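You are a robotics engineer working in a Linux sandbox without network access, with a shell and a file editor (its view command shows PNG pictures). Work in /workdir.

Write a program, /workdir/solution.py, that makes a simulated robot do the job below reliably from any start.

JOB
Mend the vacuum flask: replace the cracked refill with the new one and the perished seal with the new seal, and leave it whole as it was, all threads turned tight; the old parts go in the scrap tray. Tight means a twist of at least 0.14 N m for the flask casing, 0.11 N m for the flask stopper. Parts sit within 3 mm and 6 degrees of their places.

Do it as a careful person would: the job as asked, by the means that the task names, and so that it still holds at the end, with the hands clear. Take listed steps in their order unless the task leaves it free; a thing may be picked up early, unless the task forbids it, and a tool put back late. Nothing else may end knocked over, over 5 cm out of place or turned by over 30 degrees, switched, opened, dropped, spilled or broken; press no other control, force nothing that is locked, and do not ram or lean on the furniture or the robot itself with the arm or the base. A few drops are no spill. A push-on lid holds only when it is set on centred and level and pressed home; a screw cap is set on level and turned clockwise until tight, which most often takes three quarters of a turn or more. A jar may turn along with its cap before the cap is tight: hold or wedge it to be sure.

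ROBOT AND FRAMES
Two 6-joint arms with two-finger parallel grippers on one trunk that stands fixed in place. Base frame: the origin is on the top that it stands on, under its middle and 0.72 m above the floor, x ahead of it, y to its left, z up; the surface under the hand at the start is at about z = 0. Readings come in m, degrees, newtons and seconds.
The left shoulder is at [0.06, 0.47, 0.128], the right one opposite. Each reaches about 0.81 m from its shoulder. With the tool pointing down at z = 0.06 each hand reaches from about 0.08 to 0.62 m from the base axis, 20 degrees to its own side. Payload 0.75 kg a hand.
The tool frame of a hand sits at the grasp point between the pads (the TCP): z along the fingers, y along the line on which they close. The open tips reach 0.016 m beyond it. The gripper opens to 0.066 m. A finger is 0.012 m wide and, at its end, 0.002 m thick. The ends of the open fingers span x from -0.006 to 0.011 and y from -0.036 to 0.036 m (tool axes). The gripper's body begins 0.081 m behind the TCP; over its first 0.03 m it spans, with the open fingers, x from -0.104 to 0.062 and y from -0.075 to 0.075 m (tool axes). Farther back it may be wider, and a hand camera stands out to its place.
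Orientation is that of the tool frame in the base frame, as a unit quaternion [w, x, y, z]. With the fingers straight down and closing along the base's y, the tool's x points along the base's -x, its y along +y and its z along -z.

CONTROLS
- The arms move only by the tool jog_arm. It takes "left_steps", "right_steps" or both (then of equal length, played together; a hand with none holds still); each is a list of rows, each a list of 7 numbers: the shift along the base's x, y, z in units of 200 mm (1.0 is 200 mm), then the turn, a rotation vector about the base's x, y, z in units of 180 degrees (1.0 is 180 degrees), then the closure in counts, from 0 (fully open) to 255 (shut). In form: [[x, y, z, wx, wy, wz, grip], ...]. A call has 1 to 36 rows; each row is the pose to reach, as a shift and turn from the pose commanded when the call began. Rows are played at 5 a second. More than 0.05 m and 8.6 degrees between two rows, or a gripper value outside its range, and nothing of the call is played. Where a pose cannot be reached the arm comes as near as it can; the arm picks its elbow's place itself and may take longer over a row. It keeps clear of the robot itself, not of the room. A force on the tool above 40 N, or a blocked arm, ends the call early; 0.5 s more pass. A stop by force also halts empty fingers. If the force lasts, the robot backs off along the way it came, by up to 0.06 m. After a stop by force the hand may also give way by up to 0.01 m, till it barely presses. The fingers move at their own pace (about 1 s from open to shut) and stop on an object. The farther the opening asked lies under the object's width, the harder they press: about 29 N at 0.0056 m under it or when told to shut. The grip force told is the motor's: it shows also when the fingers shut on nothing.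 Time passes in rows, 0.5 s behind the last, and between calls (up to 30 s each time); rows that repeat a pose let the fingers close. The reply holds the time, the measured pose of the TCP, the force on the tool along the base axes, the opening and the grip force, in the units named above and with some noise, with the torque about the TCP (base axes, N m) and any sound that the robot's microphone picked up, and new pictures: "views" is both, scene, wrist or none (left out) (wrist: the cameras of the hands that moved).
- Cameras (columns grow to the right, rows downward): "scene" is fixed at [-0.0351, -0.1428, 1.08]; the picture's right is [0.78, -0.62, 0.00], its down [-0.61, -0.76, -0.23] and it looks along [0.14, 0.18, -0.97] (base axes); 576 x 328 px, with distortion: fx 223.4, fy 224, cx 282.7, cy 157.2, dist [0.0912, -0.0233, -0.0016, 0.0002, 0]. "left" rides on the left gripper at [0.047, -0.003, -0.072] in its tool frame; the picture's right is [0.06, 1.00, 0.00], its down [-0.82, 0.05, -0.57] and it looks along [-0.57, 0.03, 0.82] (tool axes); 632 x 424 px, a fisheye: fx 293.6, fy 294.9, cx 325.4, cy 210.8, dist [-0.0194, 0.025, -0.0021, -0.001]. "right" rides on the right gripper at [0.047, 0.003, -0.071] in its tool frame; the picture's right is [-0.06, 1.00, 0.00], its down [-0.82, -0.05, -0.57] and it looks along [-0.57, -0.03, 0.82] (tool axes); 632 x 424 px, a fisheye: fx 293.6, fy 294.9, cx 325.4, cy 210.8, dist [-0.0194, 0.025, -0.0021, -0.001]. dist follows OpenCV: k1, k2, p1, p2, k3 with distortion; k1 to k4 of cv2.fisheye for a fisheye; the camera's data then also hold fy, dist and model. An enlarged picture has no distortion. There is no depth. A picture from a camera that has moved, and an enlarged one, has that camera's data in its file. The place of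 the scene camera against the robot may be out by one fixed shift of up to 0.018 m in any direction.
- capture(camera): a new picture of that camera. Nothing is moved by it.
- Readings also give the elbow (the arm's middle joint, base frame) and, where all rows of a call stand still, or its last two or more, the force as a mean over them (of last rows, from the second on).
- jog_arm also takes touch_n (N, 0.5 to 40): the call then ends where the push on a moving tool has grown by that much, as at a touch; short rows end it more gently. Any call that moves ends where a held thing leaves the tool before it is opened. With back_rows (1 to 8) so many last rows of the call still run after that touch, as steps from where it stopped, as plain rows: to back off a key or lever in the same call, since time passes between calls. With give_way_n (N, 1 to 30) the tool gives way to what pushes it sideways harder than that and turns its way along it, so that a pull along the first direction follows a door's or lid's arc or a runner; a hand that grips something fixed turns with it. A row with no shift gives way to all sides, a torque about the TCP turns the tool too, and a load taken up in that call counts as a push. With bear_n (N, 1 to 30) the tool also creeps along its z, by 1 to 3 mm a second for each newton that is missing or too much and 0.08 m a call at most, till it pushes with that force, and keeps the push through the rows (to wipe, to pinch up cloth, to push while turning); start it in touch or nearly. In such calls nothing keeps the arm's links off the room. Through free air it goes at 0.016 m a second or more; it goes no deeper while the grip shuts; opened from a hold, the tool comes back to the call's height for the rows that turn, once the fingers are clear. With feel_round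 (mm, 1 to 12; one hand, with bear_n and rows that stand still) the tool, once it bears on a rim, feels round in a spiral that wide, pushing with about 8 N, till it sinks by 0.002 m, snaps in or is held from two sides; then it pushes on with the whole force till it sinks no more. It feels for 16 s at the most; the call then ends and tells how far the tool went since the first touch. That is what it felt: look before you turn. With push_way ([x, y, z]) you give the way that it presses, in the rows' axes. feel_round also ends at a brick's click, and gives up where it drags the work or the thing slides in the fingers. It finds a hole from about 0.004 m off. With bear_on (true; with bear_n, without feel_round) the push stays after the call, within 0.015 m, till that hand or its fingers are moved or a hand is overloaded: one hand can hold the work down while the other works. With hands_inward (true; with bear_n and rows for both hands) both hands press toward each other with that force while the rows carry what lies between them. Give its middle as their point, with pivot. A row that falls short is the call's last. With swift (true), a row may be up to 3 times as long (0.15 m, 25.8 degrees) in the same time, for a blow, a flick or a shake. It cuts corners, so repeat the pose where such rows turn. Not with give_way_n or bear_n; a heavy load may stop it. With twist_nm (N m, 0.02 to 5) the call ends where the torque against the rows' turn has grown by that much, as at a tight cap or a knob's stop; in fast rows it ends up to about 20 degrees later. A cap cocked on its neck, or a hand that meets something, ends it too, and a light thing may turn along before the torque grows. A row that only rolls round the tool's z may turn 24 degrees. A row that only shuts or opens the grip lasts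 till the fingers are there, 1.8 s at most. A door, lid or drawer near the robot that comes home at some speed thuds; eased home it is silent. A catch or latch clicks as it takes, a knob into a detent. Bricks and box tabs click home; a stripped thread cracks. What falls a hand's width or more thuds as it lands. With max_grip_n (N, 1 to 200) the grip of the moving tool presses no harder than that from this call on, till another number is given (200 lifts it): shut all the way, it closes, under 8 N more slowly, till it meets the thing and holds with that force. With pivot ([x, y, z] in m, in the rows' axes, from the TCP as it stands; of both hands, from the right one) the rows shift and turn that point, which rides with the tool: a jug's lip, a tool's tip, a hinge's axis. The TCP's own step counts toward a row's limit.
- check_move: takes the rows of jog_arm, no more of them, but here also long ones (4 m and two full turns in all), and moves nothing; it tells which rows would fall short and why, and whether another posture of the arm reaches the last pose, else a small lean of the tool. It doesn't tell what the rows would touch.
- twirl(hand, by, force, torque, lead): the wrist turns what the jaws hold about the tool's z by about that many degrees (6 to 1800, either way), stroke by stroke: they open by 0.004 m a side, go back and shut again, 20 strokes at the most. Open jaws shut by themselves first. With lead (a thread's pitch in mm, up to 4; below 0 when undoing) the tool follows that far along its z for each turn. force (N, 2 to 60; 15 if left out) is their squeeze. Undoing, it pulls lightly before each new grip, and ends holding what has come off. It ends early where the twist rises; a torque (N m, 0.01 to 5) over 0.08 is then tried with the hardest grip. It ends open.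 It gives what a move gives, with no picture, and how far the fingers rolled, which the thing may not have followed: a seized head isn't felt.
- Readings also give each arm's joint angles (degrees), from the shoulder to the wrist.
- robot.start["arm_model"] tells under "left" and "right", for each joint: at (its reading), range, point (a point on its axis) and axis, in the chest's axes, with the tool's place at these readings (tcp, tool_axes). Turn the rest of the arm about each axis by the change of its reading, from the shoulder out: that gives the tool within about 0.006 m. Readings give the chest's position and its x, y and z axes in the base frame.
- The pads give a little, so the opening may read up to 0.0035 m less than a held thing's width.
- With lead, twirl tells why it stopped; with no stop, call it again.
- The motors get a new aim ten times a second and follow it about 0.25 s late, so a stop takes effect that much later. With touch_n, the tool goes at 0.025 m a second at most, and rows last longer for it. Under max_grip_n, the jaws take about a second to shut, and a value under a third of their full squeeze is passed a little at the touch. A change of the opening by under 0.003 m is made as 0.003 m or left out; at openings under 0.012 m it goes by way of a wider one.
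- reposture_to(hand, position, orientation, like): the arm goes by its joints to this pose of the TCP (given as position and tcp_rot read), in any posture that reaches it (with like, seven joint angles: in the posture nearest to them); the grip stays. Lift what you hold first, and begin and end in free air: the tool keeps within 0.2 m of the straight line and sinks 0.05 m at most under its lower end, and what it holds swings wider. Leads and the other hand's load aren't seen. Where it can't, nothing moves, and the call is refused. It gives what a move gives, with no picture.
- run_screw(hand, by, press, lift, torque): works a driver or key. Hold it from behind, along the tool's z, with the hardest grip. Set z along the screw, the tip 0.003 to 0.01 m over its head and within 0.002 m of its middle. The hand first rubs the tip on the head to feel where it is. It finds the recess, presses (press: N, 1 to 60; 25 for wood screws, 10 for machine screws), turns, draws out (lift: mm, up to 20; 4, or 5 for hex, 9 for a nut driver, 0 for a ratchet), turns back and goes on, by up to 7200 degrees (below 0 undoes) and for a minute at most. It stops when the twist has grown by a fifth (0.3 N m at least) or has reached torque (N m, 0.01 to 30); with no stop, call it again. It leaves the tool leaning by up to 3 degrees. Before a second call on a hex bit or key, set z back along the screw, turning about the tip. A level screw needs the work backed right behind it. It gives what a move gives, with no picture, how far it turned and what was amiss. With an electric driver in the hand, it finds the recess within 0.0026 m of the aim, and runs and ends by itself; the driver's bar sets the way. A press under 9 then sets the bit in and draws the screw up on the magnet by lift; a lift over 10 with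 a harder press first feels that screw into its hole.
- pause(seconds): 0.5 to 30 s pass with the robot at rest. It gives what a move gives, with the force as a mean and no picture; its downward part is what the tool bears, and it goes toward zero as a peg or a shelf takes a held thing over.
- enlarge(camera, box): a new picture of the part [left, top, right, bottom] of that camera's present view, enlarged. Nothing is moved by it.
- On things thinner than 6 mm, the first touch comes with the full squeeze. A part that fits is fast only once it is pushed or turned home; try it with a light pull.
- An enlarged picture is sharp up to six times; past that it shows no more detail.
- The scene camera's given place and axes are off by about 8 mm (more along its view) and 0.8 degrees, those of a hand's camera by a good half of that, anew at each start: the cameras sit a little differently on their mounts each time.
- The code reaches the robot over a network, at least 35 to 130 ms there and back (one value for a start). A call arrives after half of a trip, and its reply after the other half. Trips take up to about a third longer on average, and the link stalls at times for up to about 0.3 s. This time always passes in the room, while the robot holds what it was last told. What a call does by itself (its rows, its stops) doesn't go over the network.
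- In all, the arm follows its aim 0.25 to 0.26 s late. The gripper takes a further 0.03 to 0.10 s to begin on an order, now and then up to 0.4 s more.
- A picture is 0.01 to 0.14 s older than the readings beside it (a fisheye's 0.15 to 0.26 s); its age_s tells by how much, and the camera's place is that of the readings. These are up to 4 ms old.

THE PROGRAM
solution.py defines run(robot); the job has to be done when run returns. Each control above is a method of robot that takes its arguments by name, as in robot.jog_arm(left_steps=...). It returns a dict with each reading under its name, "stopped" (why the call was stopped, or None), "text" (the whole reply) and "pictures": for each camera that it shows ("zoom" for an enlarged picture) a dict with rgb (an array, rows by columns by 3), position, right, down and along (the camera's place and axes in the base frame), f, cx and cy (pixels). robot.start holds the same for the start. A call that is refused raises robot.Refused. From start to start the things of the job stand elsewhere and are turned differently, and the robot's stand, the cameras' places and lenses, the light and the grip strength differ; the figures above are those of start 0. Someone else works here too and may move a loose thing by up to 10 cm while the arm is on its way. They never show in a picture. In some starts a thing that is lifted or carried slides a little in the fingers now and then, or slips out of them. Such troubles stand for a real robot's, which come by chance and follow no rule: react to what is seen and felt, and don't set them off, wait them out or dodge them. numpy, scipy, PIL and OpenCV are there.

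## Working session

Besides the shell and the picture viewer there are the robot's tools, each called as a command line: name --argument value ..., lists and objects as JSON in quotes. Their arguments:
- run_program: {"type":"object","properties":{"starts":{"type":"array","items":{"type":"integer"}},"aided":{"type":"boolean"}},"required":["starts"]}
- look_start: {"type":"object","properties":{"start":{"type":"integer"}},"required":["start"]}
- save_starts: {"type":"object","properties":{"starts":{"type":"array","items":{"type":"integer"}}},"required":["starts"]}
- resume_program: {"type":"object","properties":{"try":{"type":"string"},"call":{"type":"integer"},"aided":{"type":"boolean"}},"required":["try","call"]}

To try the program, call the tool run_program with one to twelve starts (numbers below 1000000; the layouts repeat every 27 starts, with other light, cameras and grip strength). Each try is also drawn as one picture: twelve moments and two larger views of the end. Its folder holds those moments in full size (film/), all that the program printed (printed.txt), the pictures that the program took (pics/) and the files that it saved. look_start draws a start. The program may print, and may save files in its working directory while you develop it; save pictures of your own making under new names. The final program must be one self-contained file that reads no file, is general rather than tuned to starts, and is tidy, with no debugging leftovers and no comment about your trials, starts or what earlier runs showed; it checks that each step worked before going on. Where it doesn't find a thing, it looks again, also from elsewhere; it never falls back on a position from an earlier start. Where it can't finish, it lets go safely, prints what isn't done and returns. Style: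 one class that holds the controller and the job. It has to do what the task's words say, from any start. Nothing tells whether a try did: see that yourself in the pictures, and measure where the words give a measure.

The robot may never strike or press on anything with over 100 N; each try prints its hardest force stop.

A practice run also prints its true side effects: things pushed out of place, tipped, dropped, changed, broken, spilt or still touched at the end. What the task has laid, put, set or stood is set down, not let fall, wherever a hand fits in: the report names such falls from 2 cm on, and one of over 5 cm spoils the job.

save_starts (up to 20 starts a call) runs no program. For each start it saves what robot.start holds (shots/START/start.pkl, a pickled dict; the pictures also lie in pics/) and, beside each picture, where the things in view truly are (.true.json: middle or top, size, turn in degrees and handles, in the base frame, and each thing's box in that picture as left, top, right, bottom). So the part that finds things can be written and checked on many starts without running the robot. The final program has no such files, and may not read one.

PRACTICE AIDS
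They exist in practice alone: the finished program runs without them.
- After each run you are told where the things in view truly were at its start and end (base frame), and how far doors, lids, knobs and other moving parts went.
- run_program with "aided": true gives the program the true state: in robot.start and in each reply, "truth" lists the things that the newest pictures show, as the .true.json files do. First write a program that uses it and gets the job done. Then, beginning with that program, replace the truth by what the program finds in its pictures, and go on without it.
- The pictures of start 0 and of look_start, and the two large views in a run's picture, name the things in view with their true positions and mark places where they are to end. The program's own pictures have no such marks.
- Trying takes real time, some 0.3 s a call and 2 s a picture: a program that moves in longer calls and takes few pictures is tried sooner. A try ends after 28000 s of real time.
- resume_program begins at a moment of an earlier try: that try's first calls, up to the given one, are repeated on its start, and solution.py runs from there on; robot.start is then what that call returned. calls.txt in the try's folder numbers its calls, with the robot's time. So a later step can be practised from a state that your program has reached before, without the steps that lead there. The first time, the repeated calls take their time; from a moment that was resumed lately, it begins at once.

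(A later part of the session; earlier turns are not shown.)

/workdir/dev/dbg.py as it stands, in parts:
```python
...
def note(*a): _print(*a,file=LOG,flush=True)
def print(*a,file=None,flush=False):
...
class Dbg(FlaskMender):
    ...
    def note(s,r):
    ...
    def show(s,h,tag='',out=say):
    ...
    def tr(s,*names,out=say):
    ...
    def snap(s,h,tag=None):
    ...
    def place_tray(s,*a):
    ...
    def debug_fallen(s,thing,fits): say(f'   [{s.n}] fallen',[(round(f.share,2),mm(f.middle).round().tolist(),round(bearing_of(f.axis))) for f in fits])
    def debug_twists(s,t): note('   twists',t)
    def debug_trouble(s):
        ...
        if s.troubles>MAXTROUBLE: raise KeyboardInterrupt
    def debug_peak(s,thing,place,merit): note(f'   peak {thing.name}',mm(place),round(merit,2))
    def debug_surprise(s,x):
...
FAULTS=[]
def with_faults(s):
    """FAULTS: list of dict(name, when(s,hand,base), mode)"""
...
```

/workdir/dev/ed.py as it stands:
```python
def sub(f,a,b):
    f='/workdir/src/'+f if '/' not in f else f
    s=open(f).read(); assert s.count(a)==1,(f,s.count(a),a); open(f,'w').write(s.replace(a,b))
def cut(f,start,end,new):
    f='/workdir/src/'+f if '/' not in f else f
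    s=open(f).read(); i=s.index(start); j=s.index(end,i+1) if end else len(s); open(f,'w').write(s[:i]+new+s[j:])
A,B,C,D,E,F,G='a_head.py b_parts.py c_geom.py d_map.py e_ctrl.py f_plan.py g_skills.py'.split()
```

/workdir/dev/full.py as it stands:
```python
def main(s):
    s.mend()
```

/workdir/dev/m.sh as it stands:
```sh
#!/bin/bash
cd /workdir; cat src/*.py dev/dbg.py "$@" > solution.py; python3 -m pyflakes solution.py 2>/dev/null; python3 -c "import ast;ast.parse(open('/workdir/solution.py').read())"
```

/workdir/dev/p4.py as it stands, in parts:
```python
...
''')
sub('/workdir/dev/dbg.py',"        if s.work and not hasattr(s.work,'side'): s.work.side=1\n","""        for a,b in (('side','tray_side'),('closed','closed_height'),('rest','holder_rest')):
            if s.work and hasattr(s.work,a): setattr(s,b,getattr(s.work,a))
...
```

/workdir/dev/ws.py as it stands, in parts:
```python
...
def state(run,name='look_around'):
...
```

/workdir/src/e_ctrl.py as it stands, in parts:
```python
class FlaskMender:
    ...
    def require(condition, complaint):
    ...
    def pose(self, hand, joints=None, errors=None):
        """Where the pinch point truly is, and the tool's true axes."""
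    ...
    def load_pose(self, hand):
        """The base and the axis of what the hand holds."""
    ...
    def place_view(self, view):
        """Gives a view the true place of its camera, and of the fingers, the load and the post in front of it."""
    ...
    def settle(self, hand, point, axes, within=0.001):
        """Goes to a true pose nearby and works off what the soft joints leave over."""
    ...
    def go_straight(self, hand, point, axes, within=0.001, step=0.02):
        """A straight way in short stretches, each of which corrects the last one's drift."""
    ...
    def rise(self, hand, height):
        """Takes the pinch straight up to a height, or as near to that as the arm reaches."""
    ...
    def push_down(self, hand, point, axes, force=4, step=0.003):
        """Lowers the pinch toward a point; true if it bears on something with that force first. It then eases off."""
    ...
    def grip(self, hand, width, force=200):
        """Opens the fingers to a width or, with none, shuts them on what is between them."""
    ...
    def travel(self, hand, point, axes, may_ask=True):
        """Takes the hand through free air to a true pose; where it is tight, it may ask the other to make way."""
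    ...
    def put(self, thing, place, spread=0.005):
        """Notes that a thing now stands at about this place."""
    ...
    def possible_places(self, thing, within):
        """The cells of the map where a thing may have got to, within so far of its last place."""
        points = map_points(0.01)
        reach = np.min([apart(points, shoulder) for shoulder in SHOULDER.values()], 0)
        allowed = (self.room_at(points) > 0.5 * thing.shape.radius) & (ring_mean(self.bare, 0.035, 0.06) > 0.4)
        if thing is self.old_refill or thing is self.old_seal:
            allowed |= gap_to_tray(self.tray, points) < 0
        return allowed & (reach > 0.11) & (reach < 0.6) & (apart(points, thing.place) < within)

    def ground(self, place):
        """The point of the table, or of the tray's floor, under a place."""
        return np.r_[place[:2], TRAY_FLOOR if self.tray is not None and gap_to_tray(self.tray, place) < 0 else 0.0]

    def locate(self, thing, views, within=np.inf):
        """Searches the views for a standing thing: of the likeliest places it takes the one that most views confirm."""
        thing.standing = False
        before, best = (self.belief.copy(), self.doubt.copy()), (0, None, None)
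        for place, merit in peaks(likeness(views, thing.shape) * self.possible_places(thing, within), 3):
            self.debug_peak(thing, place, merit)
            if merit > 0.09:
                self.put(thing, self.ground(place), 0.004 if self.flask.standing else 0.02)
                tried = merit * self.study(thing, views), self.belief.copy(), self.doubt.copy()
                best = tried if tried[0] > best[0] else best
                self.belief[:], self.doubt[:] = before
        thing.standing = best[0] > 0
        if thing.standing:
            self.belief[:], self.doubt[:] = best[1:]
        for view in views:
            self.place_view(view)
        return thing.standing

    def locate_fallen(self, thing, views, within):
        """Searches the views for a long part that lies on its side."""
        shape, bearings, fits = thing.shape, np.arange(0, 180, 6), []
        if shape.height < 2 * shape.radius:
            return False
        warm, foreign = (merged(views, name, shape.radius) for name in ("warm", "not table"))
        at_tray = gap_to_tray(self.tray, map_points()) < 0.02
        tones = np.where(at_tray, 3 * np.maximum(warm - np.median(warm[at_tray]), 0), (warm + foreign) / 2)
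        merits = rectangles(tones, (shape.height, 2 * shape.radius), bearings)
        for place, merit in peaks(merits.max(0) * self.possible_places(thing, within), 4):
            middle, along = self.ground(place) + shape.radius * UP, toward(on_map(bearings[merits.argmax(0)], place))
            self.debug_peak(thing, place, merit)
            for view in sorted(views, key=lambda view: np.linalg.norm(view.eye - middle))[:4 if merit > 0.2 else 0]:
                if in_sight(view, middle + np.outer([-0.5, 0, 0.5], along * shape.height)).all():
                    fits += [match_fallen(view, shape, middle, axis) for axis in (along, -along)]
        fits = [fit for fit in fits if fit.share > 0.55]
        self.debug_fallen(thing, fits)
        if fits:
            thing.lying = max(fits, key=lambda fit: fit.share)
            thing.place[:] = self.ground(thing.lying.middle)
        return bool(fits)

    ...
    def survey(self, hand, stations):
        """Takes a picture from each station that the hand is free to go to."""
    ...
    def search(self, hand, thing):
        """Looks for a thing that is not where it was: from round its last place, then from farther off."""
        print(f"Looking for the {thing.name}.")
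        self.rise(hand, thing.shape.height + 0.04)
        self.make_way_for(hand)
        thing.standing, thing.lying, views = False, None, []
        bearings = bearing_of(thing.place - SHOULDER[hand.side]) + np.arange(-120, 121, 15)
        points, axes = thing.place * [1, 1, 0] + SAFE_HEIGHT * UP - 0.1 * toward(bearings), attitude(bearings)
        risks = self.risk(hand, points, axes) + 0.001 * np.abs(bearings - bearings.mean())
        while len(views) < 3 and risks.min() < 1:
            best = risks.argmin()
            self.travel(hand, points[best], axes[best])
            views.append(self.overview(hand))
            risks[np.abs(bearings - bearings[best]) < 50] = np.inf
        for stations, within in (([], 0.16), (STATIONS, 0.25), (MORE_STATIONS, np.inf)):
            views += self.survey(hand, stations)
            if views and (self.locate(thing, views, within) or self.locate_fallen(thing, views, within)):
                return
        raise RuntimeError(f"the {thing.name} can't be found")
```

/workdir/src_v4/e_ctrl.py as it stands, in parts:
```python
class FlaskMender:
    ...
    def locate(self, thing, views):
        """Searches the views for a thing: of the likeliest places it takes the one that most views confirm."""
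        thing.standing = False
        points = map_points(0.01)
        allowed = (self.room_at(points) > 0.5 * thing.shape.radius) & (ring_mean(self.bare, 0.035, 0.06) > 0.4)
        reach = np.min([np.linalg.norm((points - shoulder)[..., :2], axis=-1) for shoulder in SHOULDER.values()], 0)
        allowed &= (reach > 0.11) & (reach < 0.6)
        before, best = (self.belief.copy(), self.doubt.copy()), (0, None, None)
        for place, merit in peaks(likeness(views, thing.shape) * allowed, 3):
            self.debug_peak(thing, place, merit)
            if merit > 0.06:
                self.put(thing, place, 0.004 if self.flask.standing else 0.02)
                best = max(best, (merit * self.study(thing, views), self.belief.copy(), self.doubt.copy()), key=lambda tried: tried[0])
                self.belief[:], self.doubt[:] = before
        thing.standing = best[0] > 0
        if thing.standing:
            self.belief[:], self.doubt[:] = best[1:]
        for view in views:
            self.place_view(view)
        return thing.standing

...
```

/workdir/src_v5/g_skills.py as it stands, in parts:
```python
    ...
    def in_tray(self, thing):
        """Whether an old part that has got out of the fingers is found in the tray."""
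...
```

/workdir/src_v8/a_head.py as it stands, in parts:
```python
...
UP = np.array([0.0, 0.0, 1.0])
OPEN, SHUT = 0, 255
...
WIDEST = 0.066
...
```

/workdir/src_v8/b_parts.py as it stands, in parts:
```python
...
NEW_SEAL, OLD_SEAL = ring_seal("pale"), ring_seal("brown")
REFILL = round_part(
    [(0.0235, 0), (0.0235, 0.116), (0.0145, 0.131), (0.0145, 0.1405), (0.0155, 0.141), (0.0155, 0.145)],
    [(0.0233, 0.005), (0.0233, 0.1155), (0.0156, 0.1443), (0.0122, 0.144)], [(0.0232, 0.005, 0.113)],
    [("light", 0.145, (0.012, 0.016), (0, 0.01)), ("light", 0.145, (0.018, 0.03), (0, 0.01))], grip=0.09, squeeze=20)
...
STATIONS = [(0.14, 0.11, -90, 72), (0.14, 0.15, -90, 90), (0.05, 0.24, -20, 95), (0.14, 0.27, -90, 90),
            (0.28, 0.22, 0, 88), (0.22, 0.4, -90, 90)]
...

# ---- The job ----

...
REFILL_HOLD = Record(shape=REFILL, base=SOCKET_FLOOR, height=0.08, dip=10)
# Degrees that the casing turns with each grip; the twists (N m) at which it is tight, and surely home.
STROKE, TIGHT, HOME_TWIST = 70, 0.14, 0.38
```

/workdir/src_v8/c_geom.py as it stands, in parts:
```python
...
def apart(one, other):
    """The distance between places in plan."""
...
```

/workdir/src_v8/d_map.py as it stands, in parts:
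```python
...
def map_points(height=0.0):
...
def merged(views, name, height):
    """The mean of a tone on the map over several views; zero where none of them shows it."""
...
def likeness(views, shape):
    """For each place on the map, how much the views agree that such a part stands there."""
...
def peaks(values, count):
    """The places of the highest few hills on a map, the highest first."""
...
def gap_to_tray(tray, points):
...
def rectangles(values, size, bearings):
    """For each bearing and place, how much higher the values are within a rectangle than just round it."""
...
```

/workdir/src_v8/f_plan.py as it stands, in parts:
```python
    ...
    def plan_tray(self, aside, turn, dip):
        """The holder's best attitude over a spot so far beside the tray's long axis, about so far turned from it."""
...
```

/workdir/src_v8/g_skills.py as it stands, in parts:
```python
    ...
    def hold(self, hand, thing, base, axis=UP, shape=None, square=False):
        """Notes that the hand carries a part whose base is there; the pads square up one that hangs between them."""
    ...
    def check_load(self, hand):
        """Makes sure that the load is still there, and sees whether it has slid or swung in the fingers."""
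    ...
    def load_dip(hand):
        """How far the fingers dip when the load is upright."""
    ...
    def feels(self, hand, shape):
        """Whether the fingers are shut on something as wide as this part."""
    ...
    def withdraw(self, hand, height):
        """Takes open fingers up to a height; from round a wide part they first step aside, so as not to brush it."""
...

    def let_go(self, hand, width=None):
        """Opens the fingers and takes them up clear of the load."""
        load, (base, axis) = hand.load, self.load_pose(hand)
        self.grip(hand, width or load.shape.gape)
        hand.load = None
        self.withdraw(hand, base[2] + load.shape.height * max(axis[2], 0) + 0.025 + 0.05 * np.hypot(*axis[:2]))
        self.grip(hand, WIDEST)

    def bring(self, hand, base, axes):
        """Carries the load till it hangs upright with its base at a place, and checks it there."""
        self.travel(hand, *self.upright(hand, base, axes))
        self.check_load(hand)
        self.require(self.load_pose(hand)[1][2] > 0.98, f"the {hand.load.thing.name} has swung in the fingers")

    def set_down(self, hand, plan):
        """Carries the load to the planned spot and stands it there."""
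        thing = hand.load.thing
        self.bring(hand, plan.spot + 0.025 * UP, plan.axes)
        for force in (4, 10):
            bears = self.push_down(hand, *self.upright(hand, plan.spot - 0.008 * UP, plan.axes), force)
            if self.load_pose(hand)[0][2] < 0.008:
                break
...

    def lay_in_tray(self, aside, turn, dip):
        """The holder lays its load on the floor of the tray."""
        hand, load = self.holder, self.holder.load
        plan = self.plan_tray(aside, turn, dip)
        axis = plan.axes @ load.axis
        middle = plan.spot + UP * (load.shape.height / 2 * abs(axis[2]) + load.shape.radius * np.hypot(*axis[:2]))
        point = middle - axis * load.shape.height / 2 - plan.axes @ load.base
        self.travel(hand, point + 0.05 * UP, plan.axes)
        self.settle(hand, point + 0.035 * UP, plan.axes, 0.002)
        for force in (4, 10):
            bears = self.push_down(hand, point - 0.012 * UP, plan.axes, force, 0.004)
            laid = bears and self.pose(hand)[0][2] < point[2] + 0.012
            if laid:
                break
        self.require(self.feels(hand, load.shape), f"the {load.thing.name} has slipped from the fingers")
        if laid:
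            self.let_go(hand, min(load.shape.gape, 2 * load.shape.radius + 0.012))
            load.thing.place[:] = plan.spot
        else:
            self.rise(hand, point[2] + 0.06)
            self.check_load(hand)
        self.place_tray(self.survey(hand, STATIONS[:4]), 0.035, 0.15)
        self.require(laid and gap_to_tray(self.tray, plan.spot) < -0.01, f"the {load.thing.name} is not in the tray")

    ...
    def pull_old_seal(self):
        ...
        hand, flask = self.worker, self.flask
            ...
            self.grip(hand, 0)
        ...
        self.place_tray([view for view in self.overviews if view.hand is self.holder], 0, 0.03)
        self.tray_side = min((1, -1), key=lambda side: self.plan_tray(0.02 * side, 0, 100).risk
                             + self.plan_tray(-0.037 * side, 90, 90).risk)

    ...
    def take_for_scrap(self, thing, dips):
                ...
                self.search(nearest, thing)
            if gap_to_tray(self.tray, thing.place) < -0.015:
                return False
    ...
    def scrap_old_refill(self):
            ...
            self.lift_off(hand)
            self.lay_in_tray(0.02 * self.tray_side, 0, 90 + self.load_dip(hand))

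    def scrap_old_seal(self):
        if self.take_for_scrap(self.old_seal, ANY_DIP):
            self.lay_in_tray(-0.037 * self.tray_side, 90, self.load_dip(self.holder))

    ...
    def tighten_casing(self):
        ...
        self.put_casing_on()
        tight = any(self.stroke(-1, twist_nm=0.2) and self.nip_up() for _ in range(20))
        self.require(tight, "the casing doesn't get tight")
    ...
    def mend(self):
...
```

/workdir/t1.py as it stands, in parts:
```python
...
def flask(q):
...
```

```bash
cd /workdir; cp src_v8/e_ctrl.py src/e_ctrl.py; cd dev; cat > /tmp/e.py <<'EOF'
from ed import *
sub(E,'''        if thing is self.old_refill or thing is self.old_seal:
            allowed |= gap_to_tray(self.tray, points) < 0
''','')
cut(E,"    def ground(self, place):","    def locate(self",'''    def in_tray(self, thing, views):
        """Whether the views show an old part lying in the tray; that is then noted as its place."""
        inside = gap_to_tray(self.tray, map_points()) < -0.01
        if thing is self.old_refill:
            warm = merged(views, "warm", REFILL.radius)
            warm = np.maximum(warm - np.median(warm[inside]), 0)
            merits = rectangles(warm, (REFILL.height, 2 * REFILL.radius), range(0, 180, 10)).max(0)
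        else:
            merits = likeness(views, thing.shape) * (thing is self.old_seal)
        place, merit = next(peaks(merits * inside, 1))
        self.debug_peak(thing, place, merit)
        if merit > 0.1:
            thing.place[:] = place
        return merit > 0.1

''')
sub(E,"self.put(thing, self.ground(place), 0.004","self.put(thing, place, 0.004")
sub(E,"middle, along = self.ground(place) + shape.radius * UP,","middle, along = place + shape.radius * UP,")
sub(E,"thing.place[:] = self.ground(thing.lying.middle)","thing.place[:] = thing.lying.middle * [1, 1, 0]")
sub(E,'''            if views and (self.locate(thing, views, within) or self.locate_fallen(thing, views, within)):
''','''            if views and (self.in_tray(thing, views) or self.locate(thing, views, within)
                          or self.locate_fallen(thing, views, within)):
''')
cut(G,"    def let_go(self","    def bring(",'''    def let_go(self, hand, width=None):
        """Opens the fingers and takes them up clear of the load; a seal that clings to one is stripped off it."""
        shape, (base, axis), (point, axes) = hand.load.shape, self.load_pose(hand), self.pose(hand)
        self.grip(hand, width or shape.gape)
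        hand.load = None
        for depth in (0.005, 0.007, 0.007):
            self.withdraw(hand, base[2] + shape.height * max(axis[2], 0) + 0.025 + 0.05 * np.hypot(*axis[:2]))
            if not shape.aside.any():
                break
            self.grip(hand, 0, shape.squeeze)
            if not self.feels(hand, shape):
                break
            self.debug_clings(hand)
            self.go_straight(hand, point + 0.004 * UP, axes)
            self.grip(hand, shape.gape)
            self.push_down(hand, point - depth * UP, axes, step=0.002)
        else:
            self.withdraw(hand, point[2] + 0.03)
        self.grip(hand, WIDEST)

''')
cut(G,"    def lay_in_tray(self","    # ---- The job ----",'''    def lower_in_tray(self, plan):
        """The holder lowers its load onto a spot in the tray; true if it rests on the floor, else it is lifted again."""
        hand, load = self.holder, self.holder.load
        axis = plan.axes @ load.axis
        middle = plan.spot + UP * (load.shape.height / 2 * abs(axis[2]) + load.shape.radius * np.hypot(*axis[:2]))
        point = middle - axis * load.shape.height / 2 - plan.axes @ load.base
        self.travel(hand, point + 0.05 * UP, plan.axes)
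        self.settle(hand, point + 0.035 * UP, plan.axes, 0.002)
        for force in (4, 10):
            bears = self.push_down(hand, point - 0.012 * UP, plan.axes, force)
            self.require(self.feels(hand, load.shape), f"the {load.thing.name} has slipped from the fingers")
            if bears and self.pose(hand)[0][2] < point[2] + 0.012:
                return True
        self.rise(hand, point[2] + 0.06)
        self.check_load(hand)
        return False

    def lay_in_tray(self, asides, turn):
        """The holder lays its load on the first of these lines along the tray that is free, and sees it lie there."""
        hand, load = self.holder, self.holder.load
        lean = 90 * (load.shape is REFILL)
        if any(self.lower_in_tray(self.plan_tray(aside * self.tray_side, turn, lean + self.load_dip(hand)))
               for aside in asides):
            load.thing.place[:] = self.pose(hand)[0] * [1, 1, 0]
            self.let_go(hand, min(load.shape.gape, 2 * load.shape.radius + 0.012))
        views = self.survey(hand, STATIONS[:4])
        self.place_tray(views, 0.035, 0.15)
        self.require(not hand.load and self.in_tray(load.thing, views), f"the {load.thing.name} is not in the tray")

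''')
sub(G,"self.lay_in_tray(0.02 * self.tray_side, 0, 90 + self.load_dip(hand))","self.lay_in_tray(REFILL_LINES, 0)")
sub(G,"self.lay_in_tray(-0.037 * self.tray_side, 90, self.load_dip(self.holder))","self.lay_in_tray(SEAL_LINES, 90)")
sub(G,'''self.plan_tray(0.02 * side, 0, 100).risk
                             + self.plan_tray(-0.037 * side, 90, 90).risk)''','''self.plan_tray(REFILL_LINES[0] * side, 0, 100).risk
                             + self.plan_tray(SEAL_LINES[0] * side, 90, 90).risk)''')
sub(G,"if gap_to_tray(self.tray, thing.place) < -0.015:","if not (thing.standing or thing.lying):")
sub(B,"# Degrees that the casing turns","""# How far beside the tray's long axis the old parts are laid: the first choice, then the others.
REFILL_LINES, SEAL_LINES = (0.02, 0.008), (-0.035, -0.026, -0.045)
# Degrees that the casing turns""")
sub('/workdir/dev/dbg.py',"    def debug_twists(","    def debug_clings(s,h): s.show(h,'CLINGS')\n    def debug_twists(")
sub('/workdir/dev/dbg.py',"def debug_peak(s,thing,place,merit): note(","def debug_peak(s,thing,place,merit): (say if 0.05<merit<0.14 and thing in (s.old_seal,s.old_refill) else note)(")
EOF
sed -i 's/thing in (s.old_seal,s.old_refill)/thing.name[0] in "pc" and thing.name!="casing"/' /tmp/e.py
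PYTHONPATH=. python3 /tmp/e.py; cat > x22.py <<'EOF'
from ws import *
import time
for d in sorted(glob.glob('/workdir/runs/06[135]_start*')+glob.glob('/workdir/runs/058_start*')):
    run=d.split('/')[-1]
    try: s=state(run,'scrap_old_seal'); s1=state(run,'scrap_old_refill')
    except Exception as e: continue
    L=pickle.load(open(d+'/log.pkl','rb')); pk=[]
    for st,name in ((s1,'old_refill'),(s,'old_seal')):
        fs=[f for f in L['fits'] if f['name']=='over' and f['n']<=st.n][-4:]
        views=[]
        for f in fs:
            v=Record(**f['view']); v.hand=st.holder; views.append(st.place_view(v))
        st.debug_peak=lambda t,p,m:pk.append(round(float(m),2))
        if name=='old_refill':
            ov=[st.place_view(v) for v in st.overviews if v.hand is st.holder][:4]; st.in_tray(st.old_refill,ov); st.in_tray(st.old_seal,ov)
        st.in_tray(st.old_refill,views); st.in_tray(st.old_seal,views)
    print(run,pk)
EOF
python3 x22.py
```

```text
  File "/tmp/e.py", line 89
    sub('/workdir/dev/dbg.py',"def debug_peak(s,thing,place,merit): note(","def debug_peak(s,thing,place,merit): (say if 0.05<merit<0.14 and thing.name[0] in "pc" and thing.name!="casing" else note)(")
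                                                                           ^^^^^^^^^^^^^^^^^^^^^^^^^^^^^^^^^^^^^^^^^^^^^^^^^^^^^^^^^^^^^^^^^^^^^^^^^^^^^^^^^^^^^^
SyntaxError: invalid syntax. Perhaps you forgot a comma?
Traceback (most recent call last):
  File "/workdir/dev/x22.py", line 15, in <module>
    ov=[st.place_view(v) for v in st.overviews if v.hand is st.holder][:4]; st.in_tray(st.old_refill,ov); st.in_tray(st.old_seal,ov)
                                                                            ^^^^^^^^^^
AttributeError: 'FlaskMender' object has no attribute 'in_tray'. Did you mean: 'plan_tray'?
```

```bash
cd /workdir/dev; sed -i "s/thing.name\[0\] in \"pc\" and thing.name!=\"casing\"/thing.name[:2] in ('pe','cr')/" /tmp/e.py; PYTHONPATH=. python3 /tmp/e.py && python3 x22.py
```

```text
058_start1 [0.01, 0.0, 0.18, 0.01, 0.19, 0.3]
058_start13 [0.01, 0.0, 0.15, 0.01, 0.14, 0.36]
058_start21 [0.01, 0.0, 0.16, 0.01, 0.15, 0.36]
058_start22 [0.01, 0.0, 0.17, 0.01, 0.15, 0.3]
058_start23 [0.01, 0.0, 0.17, 0.0, 0.18, 0.36]
058_start25 [0.01, 0.0, 0.15, 0.01, 0.14, 0.3]
058_start26 [0.01, 0.0, 0.18, 0.01, 0.17, 0.3]
061_start13 [0.0, 0.0, 0.15, 0.0, 0.15, 0.36]
061_start14 [0.01, 0.0, 0.18, 0.01, 0.18, 0.3]
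061_start24 [0.0, 0.0, 0.16, 0.0, 0.16, 0.36]
063_start20 [0.01, 0.0, 0.18, 0.0, 0.17, 0.3]
063_start22 [0.01, 0.0, 0.17, 0.0, 0.17, 0.3]
063_start405 [0.01, 0.0, 0.17, 0.0, 0.17, 0.3]
063_start407 [0.01, 0.0, 0.17, 0.0, 0.16, 0.24]
063_start408 [0.01, 0.0, 0.17, 0.01, 0.15, 0.33]
063_start409 [0.04, 0.0, 0.18, 0.0, 0.14, 0.32]
063_start410 [0.01, 0.0, 0.17, 0.0, 0.16, 0.34]
063_start412 [0.01, 0.0, 0.17, 0.01, 0.15, 0.36]
063_start413 [0.01, 0.0, 0.18, 0.0, 0.18, 0.36]
063_start9 [0.01, 0.0, 0.18, 0.0, 0.17, 0.34]
065_start411 [0.01, 0.0, 0.16, 0.01, 0.15, 0.01]
065_start415 [0.01, 0.0, 0.19, 0.01, 0.18, 0.36]
065_start416 [0.01, 0.0, 0.16, 0.0, 0.16, 0.3]
065_start417 [0.01, 0.0, 0.16, 0.0, 0.16, 0.36]
065_start420 [0.01, 0.0, 0.16, 0.01, 0.14, 0.36]
065_start421 [0.01, 0.0, 0.19, 0.01, 0.18, 0.36]
065_start422 [0.01, 0.0, 0.18, 0.01, 0.18, 0.36]
065_start423 [0.01, 0.0, 0.16, 0.01, 0.14, 0.36]
065_start424 [0.01, 0.0, 0.16, 0.0, 0.16, 0.27]
065_start425 [0.01, 0.0, 0.18, 0.01, 0.17, 0.3]
```

```bash
cd /workdir/dev; cat > /tmp/e.py <<'EOF'
from ed import *
cut(G,"    def let_go(self","    def bring(",'''    def let_go(self, hand, width=None):
        """Opens the fingers and takes them up clear of the load; a seal that clings to one is stripped off it."""
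        shape, (base, axis), (point, axes) = hand.load.shape, self.load_pose(hand), self.pose(hand)
        clear = base[2] + shape.height * max(axis[2], 0) + 0.025 + 0.05 * np.hypot(*axis[:2])
        self.grip(hand, width or shape.gape)
        hand.load = None
        self.withdraw(hand, clear)
        for _ in range(3 if shape.aside.any() else 0):
            self.grip(hand, 0, shape.squeeze)
            if not self.feels(hand, shape):
                break
            self.debug_clings(hand)
            self.go_straight(hand, point + 0.004 * UP, axes)
            self.grip(hand, shape.gape)
            self.push_down(hand, point - 0.007 * UP, axes, step=0.002)
            self.withdraw(hand, clear)
        self.grip(hand, WIDEST)

''')
sub(E,'''        if merit > 0.1:
            thing.place[:] = place
        return merit > 0.1
''','''        if merit > 0.09:
            thing.place[:] = place
        return merit > 0.09
''')
EOF
PYTHONPATH=. python3 /tmp/e.py; cd ..; awk '/saved put_casing_on/,/saved tighten/' runs/065_start416/more.txt | grep -v "^   T\|grip" | cut -c1-230 | head -70; grep -n "robot's body" -B2 -A2 runs/065_start423/out.txt | cut -c1-260; python3 dev/lg.py 065_start423 562 580 | cut -c1-150
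```

```text
== saved put_casing_on at call 718 t=914.6
   [721] middle 0.94 off [0.1 2.1] base z 30.0 tilt [-0.2  0.6] hand [-0.5  0.1  6. ]
   [731] middle 0.91 off [-2.8  1.1] base z 29.9 tilt [-0.2  0.9] hand [1.9 0.5 4.4]
   [739] middle 0.92 off [-2.9 -0.7] base z 28.9 tilt [0.4 0.1] hand [-1.7 -1.3  2. ]
   [750] middle 0.90 off [-2.7  0.3] base z 28.2 tilt [-0.1  1. ] hand [-1.3 -2.3  1.2]
   [762] middle 0.87 off [-2.4 -1. ] base z 28.2 tilt [-0.1  0.4] hand [-2.5 -0.3  2. ]
   [773] middle 0.89 off [1.6 0.7] base z 27.5 tilt [ 0.5 -0. ] hand [-0.9 -3.7  4.6]
   [779] middle 0.94 off [-0.8  0.5] base z 27.3 tilt [0.3 0. ] hand [-1.7 -1.3  0.5]
   [788] middle 0.87 off [-0.2  0.1] base z 26.5 tilt [-0.3  0.4] hand [-2.2 -1.3 -0.4]
   [801] middle 0.92 off [0.2 0.9] base z 26.8 tilt [-0.  0.] hand [-1.9 -0.7  3.6]
   [808] middle 0.83 off [-0.8  0.7] base z 27.5 tilt [0.3 0.3] hand [-1.2 -3.7 -0.7]
   [814] middle 0.94 off [1.3 0.2] base z 26.7 tilt [ 0.2 -0.4] hand [-1.9 -1.   0.3]
   [821] middle 0.89 off [ 0.2 -1.8] base z 27.1 tilt [ 0.4 -1. ] hand [-3.8  3.3  0.2]
   !! [824] jog_arm ['stopped in row 14 (right hand): the torque grew by the amount asked; the commanded pose is now the measured on']
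   [834] middle 0.86 off [-3.6 -0.9] base z 27.6 tilt [-1.   0.5] hand [ 0.1 -0.6  0.6]
   twists [0.0, -0.01, 0.02, 0.02, 0.04, 0.01, 0.06, 0.03, 0.05, 0.07]
   [854] middle 0.95 off [-2.8 -1.3] base z 26.0 tilt [-0.5 -0.1] hand [ 0.1 -1.   1.6]
   !! [857] jog_arm ['stopped in row 4 (right hand): the torque grew by the amount asked; the commanded pose is now the measured one']
   [867] middle 0.93 off [-2.1 -2. ] base z 26.2 tilt [-0.4  0.1] hand [0.7 0.9 1.8]
   twists [0.0, 0.08, 0.03, 0.02, 0.04, 0.03, 0.05, 0.07, 0.05, 0.06]
   [887] middle 0.92 off [-2.  -1.3] base z 26.0 tilt [-0.4 -0.1] hand [-0.2 -2.3 -1.4]
   !! [890] jog_arm ['stopped in row 6 (right hand): the torque grew by the amount asked; the commanded pose is now the measured one']
   [893] middle 0.94 off [-1.4 -1.2] base z 26.0 tilt [-0.3 -0.2] hand [0.4 0.7 1.6]
   twists [0.0, 0.04, 0.02, 0.04, 0.06, 0.05, 0.07, 0.05, 0.06, 0.07]
   [914] middle 0.93 off [-1.5 -3.9] base z 25.9 tilt [-0.3  0.1] hand [-1.2  0.7 -1. ]
   !! [916] jog_arm ['stopped in row 4 (right hand): the torque grew by the amount asked; the commanded pose is now the measured one']
   [926] middle 0.96 off [-1.5 -1.3] base z 25.4 tilt [-0.4 -0.3] hand [ 0.3 -2.4 -0.9]
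   twists [0.0, 0.02, 0.04, 0.06, 0.04, 0.04, 0.03, 0.06, 0.03, 0.04]
   [944] middle 0.94 off [-0.2 -0.9] base z 25.4 tilt [-0.3 -0.3] hand [1.  0.9 1.5]
   !! [947] jog_arm ['stopped in row 4 (right hand): the torque grew by the amount asked; the commanded pose is now the measured one']
   [950] middle 0.95 off [ 0.1 -1.2] base z 25.5 tilt [-0.3 -0.3] hand [-0.2  0.5 -0.3]
   twists [0.0, 0.03, 0.06, 0.05, 0.02, 0.0, 0.03, 0.04, 0.06, 0.03]
   [963] middle 0.94 off [-0.8 -1.6] base z 25.1 tilt [-0.3 -0.2] hand [-0.2 -0.1  0.4]
   !! [965] jog_arm ['stopped in row 4 (right hand): the torque grew by the amount asked; the commanded pose is now the measured one']
   [968] middle 0.93 off [-0.7 -1.7] base z 25.5 tilt [-0.3 -0.3] hand [ 1.5 -0.  -0.4]
   twists [0.0, 0.05, 0.05, 0.05, 0.05, 0.06, 0.07, 0.01, 0.05, 0.05]
   [989] middle 0.95 off [-1.2 -2.4] base z 25.1 tilt [-0.5  0.1] hand [-0.8 -0.2 -0.3]
   !! [992] jog_arm ['stopped in row 4 (right hand): the torque grew by the amount asked; the commanded pose is now the measured one']
   [1002] middle 0.94 off [-0.5 -1.3] base z 24.9 tilt [-0.2 -0.3] hand [-2.2 -0.4 -0.5]
   twists [0.0, 0.06, 0.02, 0.05, 0.02, 0.04, 0.04, 0.03, 0.07, 0.05]
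   [1021] middle 0.94 off [ 0.7 -1.7] base z 24.9 tilt [-0.5 -0. ] hand [2.4 1.5 1. ]
   !! [1024] jog_arm ['stopped in row 4 (right hand): the torque grew by the amount asked; the commanded pose is now the measured one']
   [1034] middle 0.95 off [-0.4 -0.2] base z 25.2 tilt [-0.5 -0. ] hand [ 1.8 -1.7 -0.2]
   twists [0.0, 0.02, 0.03, 0.03, 0.08, 0.04, 0.02, 0.01, 0.02, 0.03]
   [1048] middle 0.93 off [-0.1 -0. ] base z 25.1 tilt [-0.5  0.2] hand [-0.3  0.2  0.2]
   !! [1050] jog_arm ['stopped in row 4 (right hand): the torque grew by the amount asked; the commanded pose is now the measured one']
   [1053] middle 0.94 off [-0.1 -0.8] base z 25.0 tilt [-0.4 -0.1] hand [-0.7  0.9 -0.9]
   twists [0.0, 0.03, 0.02, 0.03, 0.04, 0.06, 0.09, 0.1, 0.06, 0.17, 0.16, 0.16, 0.27, 0.25, 0.23, 0.25, 0.21, 0.27, 0.25, 0.41, 0.45]
>> The casing is tight at 0.45 N m.
   [1077] casing edge 25.0
== saved tighten_casing at call 1077 t=1319.5
7-   [463] travel ended off [ 0.  1. -6. -1.  9.  1.] at [ 78.  -3. 119.  -0.  68. 152.]
8-   [562] stage new refill [0.91 0.55]
9:   !! [569] jog_arm ["left hand out of reach, approached as far as the arm can: row 1 (row 1: the arm would meet the robot's body; s"]
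10:   !! [570] jog_arm ["left hand out of reach, approached as far as the arm can: row 1 (row 1: the arm would meet the robot's body; s"]
11:   !! [571] jog_arm ["left hand out of reach, approached as far as the arm can: row 1 (row 1: the arm would meet the robot's body; s"]
12:   !! [572] jog_arm ["left hand out of reach, approached as far as the arm can: row 1 (row 1: the arm would meet the robot's body; s"]
13:   !! [573] jog_arm ["left hand out of reach, approached as far as the arm can: row 1 (row 1: the arm would meet the robot's body; s"]
14:   !! [574] jog_arm ["left hand out of reach, approached as far as the arm can: row 1 (row 1: the arm would meet the robot's body; s"]
15->> The casing is tight at 0.47 N m.
16->> The flask is mended.
563 pause
565 16 [ -18.8  298.8 -152.9] 29.0 0 l p[208.9 390.   66.5] o0.0658 g0.0 F[0.8, -1.0, 1.7] T[0.1, 0.06, 0.0]  
566 pause
568 17 [ 4.  -1.1 -8.5] 1.3 0 l p[214.7 388.1  58. ] o0.0658 g0.0 F[-0.1, 0.1, 1.7] T[0.05, 0.11, 0.06]  
569 1 [ -3.8  -0.2 -16.2] 0.9 0 l p[211.9 388.9  49. ] o0.0658 g0.0 F[1.0, -0.6, 2.6] T[0.12, 0.14, 0.0]  
570 1 [-0.7 -0.7 -7.1] 0.2 0 l p[212.1 388.4  47.8] o0.0658 g0.1 F[0.6, 0.4, 2.4] T[0.13, 0.1, 0.01]  
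571 1 [-0.7  0.2 -5.9] 0.3 0 l p[212.  388.5  47.7] o0.0658 g0.0 F[0.3, 0.1, 2.1] T[0.12, 0.07, 0.0]  
572 1 [-0.7 -0.  -5.8] 0.2 0 l p[211.9 388.6  47.6] o0.0658 g0.2 F[0.0, 0.5, 2.4] T[0.09, 0.09, -0.01]  
573 1 [-0.5 -0.1 -5.7] 0.2 0 l p[211.8 388.6  47.5] o0.0658 g0.0 F[-1.3, 0.1, 1.4] T[0.08, 0.08, 0.03]  
574 1 [-0.4 -0.1 -5.6] 0.3 0 l p[211.7 388.7  47.4] o0.0658 g0.0 F[0.2, -0.1, 2.6] T[0.09, 0.1, 0.01]  
575 pause
577 2 [0. 0. 0.] 0.0 170 l p[211.9 388.9  46.4] o0.0216 g0.1 F[1.9, -1.2, 0.7] T[0.01, 0.03, 0.01]  
578 1 [-0.8 -0.8 -4.3] 0.3 170 l p[211.4 387.7  44.2] o0.0216 g0.0 F[0.0, -0.5, 2.1] T[0.1, 0.11, -0.05]  
579 1 [ 0.2  1.3 -2.1] 0.5 170 l p[211.2 388.6  42.2] o0.0216 g0.1 F[0.8, -0.2, 1.5] T[0.07, -0.01, -0.06]  
580 1 [-0.3 -0.9 -0.1] 0.5 170 l p[210.8 389.2  41.3] o0.0216 g0.0 F[-0.1, 0.6, 0.7] T[-0.04, -0.02, -0.01]  
```

```bash
cd /workdir; sed -i 's/and self.nip_up() for _ in range(20))/and self.nip_up() for _ in range(30))/' src/g_skills.py; cat > dev/t_stuck.py <<'EOF'
def main(s):
    s.load('065_start411','scrap_old_refill'); s.n=471; h=s.holder; h.closure=SHUT
    s.snap(h); p,ax=s.pose(h); s.old_seal.standing=False
    s.hold(h,s.old_seal,p-ax@OLD_SEAL.aside-UP*OLD_SEAL.grip)
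    s.let_go(h); s.tr('perished')
    views=s.survey(h,STATIONS[:4]); print(s.in_tray(s.old_seal,views)); s.tr('perished')
EOF
dev/m.sh dev/t_stuck.py
```

```text
(no output)
```

resume_program --try "065_start411" --call 471 --aided true

```text
start 411: the program ran to its end; ended at 689 s after 34 calls; force stops 0; side effects: none; picture: runs/069_start411/film.png
truly, at the start (base frame, m): flask foot middle [0.261, -0.201, 0.018], turned -80.0 degrees; new refill middle [0.036, -0.119, 0.073], turned 7.0 degrees; new seal middle [0.146, -0.128, 0.006], turned 79.0 degrees; flask casing middle [0.261, -0.201, 0.103], turned -80.0 degrees; flask cup middle [0.261, -0.201, 0.179], turned -80.0 degrees; scrap tray top [0.052, 0.253, 0.004], turned -110.0 degrees; leaflet middle [0.371, 0.253, 0.133], turned -105.0 degrees; mug middle [0.5, -0.32, 0.048], turned 110.0 degrees; carton of flask cups middle [0.49, -0.55, 0.045], turned -85.0 degrees
truly, at the end (base frame, m): flask foot middle [0.263, -0.202, 0.018], turned -84.0 degrees; new refill middle [0.036, -0.119, 0.073], turned 7.0 degrees; new seal middle [0.097, -0.217, 0.006], turned -154.0 degrees; flask casing middle [0.186, -0.252, 0.079], turned -148.0 degrees; flask cup middle [0.186, -0.252, 0.155], turned -148.0 degrees; cracked refill middle [0.063, 0.274, 0.028], turned -107.0 degrees; perished seal middle [0.049, 0.219, 0.01], turned -136.0 degrees; scrap tray top [0.052, 0.254, 0.004], turned -110.0 degrees; leaflet middle [0.371, 0.253, 0.133], turned -105.0 degrees; scrap tray middle [0.052, 0.254, 0.015], turned -110.0 degrees; mug middle [0.5, -0.32, 0.048], turned 110.0 degrees; carton of flask cups middle [0.49, -0.55, 0.045], turned -85.0 degrees
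True
```

```bash
cd /workdir; cat runs/069_start411/out.txt; cat dev/t_drop.py dev/t_knock2.py
```

```text
   ~~ [473] perished seal moved [0.32, -0.292, 0.006] [0.045, 0.217, 0.01] tilt 0
[477] CLINGS l p=[ 25.7 230.   43.5] z=[-0.4 -0. ] F=[0.3, -1.0, 0.2] T=[-0.05, 0.01, -0.01] o=0.0095 gf=18.5
   T perished seal [0.049, 0.219, 0.01] yaw -136.0 tilt 0 [0.004, 0.016]
>> True
   T perished seal [0.049, 0.219, 0.01] yaw -136.0 tilt 0 [0.004, 0.016]
|  | calls 505 t 689.0
def main(s):
    s.load('046_start11','unscrew_casing'); s.n=243
    FAULTS.append(dict(name='casing',when=lambda s,h,b:apart(b,s.flask.place)>0.075 and b[2]<0.075))
    global UNTIL; UNTIL='park_casing'
    with_faults(s); s.mend()
def main(s):
    s.load('051_start11','k1'); s.n=281; h=s.worker
    s.skip=(); s.attempt(lambda: s.make_room(s.casing) or s.find(h,s.casing)); s.tr('casing','cup')
    knock(s,h,s.refill,-60,0.04); s.save('k2')
    s.attempt(lambda: s.find(h,s.refill)); s.tr('refill')
```

```bash
cd /workdir; for r in 065_start415 065_start417 065_start420 065_start421 065_start422 065_start424; do echo $r; tail -1 runs/$r/out.txt | cut -c1-300; done; cat > dev/t_drop.py <<'EOF'
def main(s):
    s.load('065_start420','pull_old_seal'); s.n=N0
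    FAULTS.append(dict(name='cracked refill',when=lambda s,h,b:apart(b,s.flask.place)>0.14))
    global UNTIL; UNTIL='scrap_old_seal'
    with_faults(s); s.mend()
EOF
```

```text
065_start415
| look_around 40, grip_flask 98, unscrew_casing 245, park_casing 275, pull_old_seal 335, scrap_old_refi 373, scrap_old_seal 423, fit_new_refill 499, fit_new_seal 558, put_casing_on 637, tighten_casing 732, finish 766 | calls 766 t 927.5
065_start417
| look_around 40, grip_flask 147, unscrew_casing 286, park_casing 319, pull_old_seal 387, scrap_old_refi 424, scrap_old_seal 475, fit_new_refill 554, fit_new_seal 625, put_casing_on 694, tighten_casing 781, finish 813 | calls 813 t 1044.8
065_start420
| look_around 44, grip_flask 106, unscrew_casing 249, park_casing 280, pull_old_seal 342, scrap_old_refi 380, scrap_old_seal 435, fit_new_refill 511, fit_new_seal 566, put_casing_on 617, tighten_casing 704, finish 736 | calls 736 t 921.8
065_start421
| look_around 40, grip_flask 136, unscrew_casing 281, park_casing 313, pull_old_seal 383, scrap_old_refi 421, scrap_old_seal 465, fit_new_refill 536, fit_new_seal 591, put_casing_on 645, tighten_casing 738, finish 770 | calls 770 t 997.5
065_start422
| look_around 40, grip_flask 115, unscrew_casing 254, park_casing 285, pull_old_seal 358, scrap_old_refi 396, scrap_old_seal 449, fit_new_refill 521, fit_new_seal 599, put_casing_on 655, tighten_casing 742, finish 775 | calls 775 t 961.8
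065_start424
| look_around 40, grip_flask 164, unscrew_casing 341, park_casing 373, pull_old_seal 436, scrap_old_refi 474, scrap_old_seal 526, fit_new_refill 614, fit_new_seal 677, put_casing_on 733, tighten_casing 841, finish 873 | calls 873 t 1077.1
```

```bash
cd /workdir; sed -i 's/s.n=N0/s.n=342/' dev/t_drop.py; dev/m.sh dev/t_drop.py
```

```text
(no output)
```

resume_program --try "065_start420" --call 342 --aided true

```text
start 420: the program ran to its end; ended at 631 s after 149 calls; force stops 0; side effects: none; picture: runs/070_start420/film.png
truly, at the start (base frame, m): flask foot middle [0.122, 0.013, 0.018], turned -50.0 degrees; new refill middle [0.24, -0.399, 0.073], turned -93.0 degrees; new seal middle [0.002, -0.289, 0.006], turned -177.0 degrees; flask casing middle [0.122, 0.013, 0.103], turned -50.0 degrees; flask cup middle [0.122, 0.013, 0.179], turned -50.0 degrees; scrap tray top [0.078, 0.221, 0.004], turned -92.0 degrees; mug middle [0.55, -0.37, 0.048], turned 110.0 degrees; carton of flask cups middle [0.54, -0.6, 0.045], turned -85.0 degrees; leaflet middle [0.454, 0.192, 0.133], turned -82.0 degrees; scrap tray middle [0.078, 0.221, 0.015], turned -92.0 degrees
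truly, at the end (base frame, m): flask foot middle [0.191, -0.082, 0.018], turned -64.0 degrees; new refill middle [0.24, -0.399, 0.073], turned -93.0 degrees; new seal middle [0.002, -0.289, 0.006], turned -177.0 degrees; flask casing middle [0.201, -0.202, 0.079], turned -102.0 degrees; flask cup middle [0.201, -0.202, 0.155], turned -102.0 degrees; cracked refill middle [0.08, 0.241, 0.028], turned -88.0 degrees; perished seal middle [0.084, 0.189, 0.01], turned 70.0 degrees; scrap tray top [0.078, 0.22, 0.004], turned -92.0 degrees; scrap tray middle [0.078, 0.22, 0.015], turned -92.0 degrees; leaflet middle [0.454, 0.192, 0.133], turned -82.0 degrees
scrap_old_refill: the held thing left the tool
The cracked refill has left the left hand.
Looking for the cracked refill.
```

```bash
cd /workdir; cut -c1-250 runs/070_start420/out.txt
```

```text
   ~~ [352] cracked refill moved [0.197, -0.019, 0.023] [0.209, 0.001, 0.024] tilt 90
   [353] FAULT dropped cracked refill at [106.7  60.5  83.2]
   T new refill [0.24, -0.399, 0.073] yaw -93.0 tilt 0 [0.0, 0.145]
   T flask cup [0.201, -0.202, 0.155] yaw -102.0 tilt 0 [0.131, 0.179]
   T cracked refill [0.209, 0.001, 0.024] yaw -121.0 tilt 90 [-0.01, 0.057]
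>> scrap_old_refill: the held thing left the tool
   [354] at play < follow < travel < travel < lower_in_tray < <genexpr> < lay_in_tray < scrap_old_refill
>> The cracked refill has left the left hand.
>> Looking for the cracked refill.
   peak cracked refill [187.5 -17.5   0. ] 0.11
   peak cracked refill [40.  67.5  0. ] 0.1
   peak cracked refill [210.   52.5   0. ] 0.13
   [372] fallen [(np.float64(0.71), [214.0, 11.0, 24.0], 149), (np.float64(0.85), [214.0, 11.0, 24.0], -30), (np.float64(0.69), [200.0, 7.0, 24.0], 145), (np.float64(0.85), [206.0, 3.0, 24.0], -31), (np.float64(0.65), [193.0, 8.0, 24.0], 150), (np.fl
   [375] fallen [(np.float64(0.68), [210.0, 2.0, 24.0], -31)]
   [385] fallen [(np.float64(0.8), [211.0, 3.0, 24.0], -31)]
| scrap_old_refi 431, scrap_old_seal 491 | calls 491 t 631.4
```

```bash
cd /workdir; cat > dev/t_drop.py <<'EOF'
def main(s):
    s.load('065_start420','scrap_old_seal'); s.n=435
    FAULTS.append(dict(name='new refill',when=lambda s,h,b:0.1<apart(b,s.flask.place)<0.2))
    FAULTS.append(dict(name='new seal',when=lambda s,h,b:0.07<apart(b,s.flask.place)<0.15))
    global UNTIL; UNTIL='fit_new_seal'
    with_faults(s); s.mend()
EOF
dev/m.sh dev/t_drop.py
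```

```text
(no output)
```

resume_program --try "065_start420" --call 435 --aided true

```text
start 420: the program ran to its end; ended at 954 s after 265 calls; force stops 0; side effects: vac seal on the floor; vac foot is still touched; picture: runs/071_start420/film.png
truly, at the start (base frame, m): flask foot middle [0.122, 0.013, 0.018], turned -50.0 degrees; new refill middle [0.24, -0.399, 0.073], turned -93.0 degrees; new seal middle [0.002, -0.289, 0.006], turned -177.0 degrees; flask casing middle [0.122, 0.013, 0.103], turned -50.0 degrees; flask cup middle [0.122, 0.013, 0.179], turned -50.0 degrees; scrap tray top [0.078, 0.221, 0.004], turned -92.0 degrees; mug middle [0.55, -0.37, 0.048], turned 110.0 degrees; carton of flask cups middle [0.54, -0.6, 0.045], turned -85.0 degrees; leaflet middle [0.454, 0.192, 0.133], turned -82.0 degrees; scrap tray middle [0.078, 0.221, 0.015], turned -92.0 degrees
truly, at the end (base frame, m): flask foot middle [0.188, -0.084, 0.018], turned -65.0 degrees; new refill middle [0.188, -0.083, 0.085], turned 3.0 degrees; new seal middle [-0.416, -0.195, -0.714], turned -126.0 degrees; flask casing middle [0.201, -0.202, 0.079], turned -102.0 degrees; flask cup middle [0.201, -0.202, 0.155], turned -102.0 degrees; cracked refill middle [0.081, 0.241, 0.028], turned 92.0 degrees; perished seal middle [0.08, 0.185, 0.01], turned 73.0 degrees; scrap tray top [0.078, 0.221, 0.004], turned -92.0 degrees; scrap tray middle [0.078, 0.221, 0.015], turned -92.0 degrees; leaflet middle [0.454, 0.192, 0.133], turned -82.0 degrees
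fit_new_refill: the held thing left the tool
The new refill has left the right hand.
Looking for the new refill.
fit_new_seal: the held thing left the tool
The new seal has left the right hand.
Looking for the new seal.
fit_new_seal: the new seal can't be found
Looking for the new seal.
fit_new_seal: the new seal can't be found
Looking for the new seal.
fit_new_seal: the new seal can't be found
```

```bash
cd /workdir; cut -c1-250 runs/071_start420/out.txt
```

```text
   [482] FAULT dropped new refill at [ 330.7 -206.8   62.6]
   T new refill [0.326, -0.229, 0.073] yaw -59.0 tilt 0 [0.0, 0.145]
   T flask cup [0.201, -0.202, 0.155] yaw -102.0 tilt 0 [0.131, 0.179]
   T cracked refill [0.081, 0.241, 0.028] yaw 92.0 tilt 90 [0.0, 0.055]
>> fit_new_refill: the held thing left the tool
   [483] at play < follow < travel < travel < bring < fit_new_refill
>> The new refill has left the right hand.
>> Looking for the new refill.
   [552] stage new refill [0.83 0.35]
   !! [571] jog_arm ['heard: thud, thud']
   ~~ [572] new seal moved [-0.274, -0.201, -0.503] [-0.416, -0.195, -0.714] tilt 0
   !! [572] pause ['heard: thud']
   [573] FAULT dropped new seal at [  62.5 -154.5  224.2]
   T new seal [-0.416, -0.195, -0.714] yaw -126.0 tilt 0 [-0.72, -0.708]
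   T flask cup [0.201, -0.202, 0.155] yaw -102.0 tilt 0 [0.131, 0.179]
   T perished seal [0.08, 0.185, 0.01] yaw 73.0 tilt 0 [0.004, 0.016]
>> fit_new_seal: the held thing left the tool
   [574] at play < follow < travel < travel < bring < lower_on_neck < fit_new_seal
>> The new seal has left the right hand.
>> Looking for the new seal.
>> fit_new_seal: the new seal can't be found
   [616] at search < find < fetch < fit_new_seal
>> Looking for the new seal.
>> fit_new_seal: the new seal can't be found
   [658] at search < find < fetch < fit_new_seal
>> Looking for the new seal.
>> fit_new_seal: the new seal can't be found
   [700] at search < find < fetch < fit_new_seal
| fit_new_refill 554 | calls 700 t 954.1
```

```bash
cd /workdir; cat > dev/t_drop.py <<'EOF'
def main(s):
    s.load('065_start420','look_around'); s.n=44; p0=s.flask.place.copy()
    FAULTS.append(dict(name='flask',when=lambda s,h,b:apart(b,p0)>0.06))
    global UNTIL; UNTIL='grip_flask'
    with_faults(s); s.mend()
EOF
dev/m.sh dev/t_drop.py
```

```text
(no output)
```

resume_program --try "065_start420" --call 44 --aided true

```text
start 420: the program ran to its end; ended at 201 s after 119 calls; force stops 0; side effects: vac foot is still touched; picture: runs/072_start420/film.png
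truly, at the start (base frame, m): flask foot middle [0.122, 0.013, 0.018], turned -50.0 degrees; new refill middle [0.24, -0.399, 0.073], turned -93.0 degrees; new seal middle [0.002, -0.289, 0.006], turned -177.0 degrees; flask casing middle [0.122, 0.013, 0.103], turned -50.0 degrees; flask cup middle [0.122, 0.013, 0.179], turned -50.0 degrees; scrap tray top [0.078, 0.221, 0.004], turned -92.0 degrees; mug middle [0.55, -0.37, 0.048], turned 110.0 degrees; carton of flask cups middle [0.54, -0.6, 0.045], turned -85.0 degrees; leaflet middle [0.454, 0.192, 0.133], turned -82.0 degrees; scrap tray middle [0.078, 0.221, 0.015], turned -92.0 degrees
truly, at the end (base frame, m): flask foot middle [0.188, -0.086, 0.018], turned -36.0 degrees; new refill middle [0.24, -0.399, 0.073], turned -93.0 degrees; new seal middle [0.002, -0.289, 0.006], turned -177.0 degrees; flask casing middle [0.188, -0.085, 0.103], turned -36.0 degrees; flask cup middle [0.188, -0.085, 0.179], turned -36.0 degrees; scrap tray top [0.078, 0.221, 0.004], turned -92.0 degrees; scrap tray middle [0.078, 0.221, 0.015], turned -92.0 degrees; leaflet middle [0.454, 0.192, 0.133], turned -82.0 degrees
grip_flask: the held thing left the tool
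The flask has left the right hand.
Looking for the flask.
```

```bash
cd /workdir; cut -c1-250 runs/072_start420/out.txt
```

```text
   ~~ [68] flask foot moved [0.12, 0.01, 0.033] [0.157, -0.036, 0.025] tilt 15
   [70] FAULT dropped flask at [170.6 -46.6  24.1]
   T flask foot [0.184, -0.035, 0.022] yaw -33.0 tilt 8 [-0.002, 0.046]
   T flask casing [0.186, -0.047, 0.106] yaw -33.0 tilt 8 [0.022, 0.19]
   T flask cup [0.188, -0.058, 0.181] yaw -33.0 tilt 8 [0.151, 0.211]
>> grip_flask: the held thing left the tool
   [71] at play < follow < travel < travel < bring < set_down < arrange < grip_flask
>> The flask has left the right hand.
>> Looking for the flask.
| grip_flask 163 | calls 163 t 201.3
```

```bash
cd /workdir; dev/m.sh dev/full.py; python3 dev/undef.py solution.py | head; df -h . | tail -1; du -sh runs
```

```text
unused local colour in ring_seal
unused local points in usual_colour
unused local name in merged
unused local height in merged
unused local view in likeness
unused local seen in likeness
unused local sides in find_tray
unused local side in find_tray
unused local corners in place_view
unused local tcp in roll
/dev/vda        252G   19G   63G  23% /
17G	runs
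```

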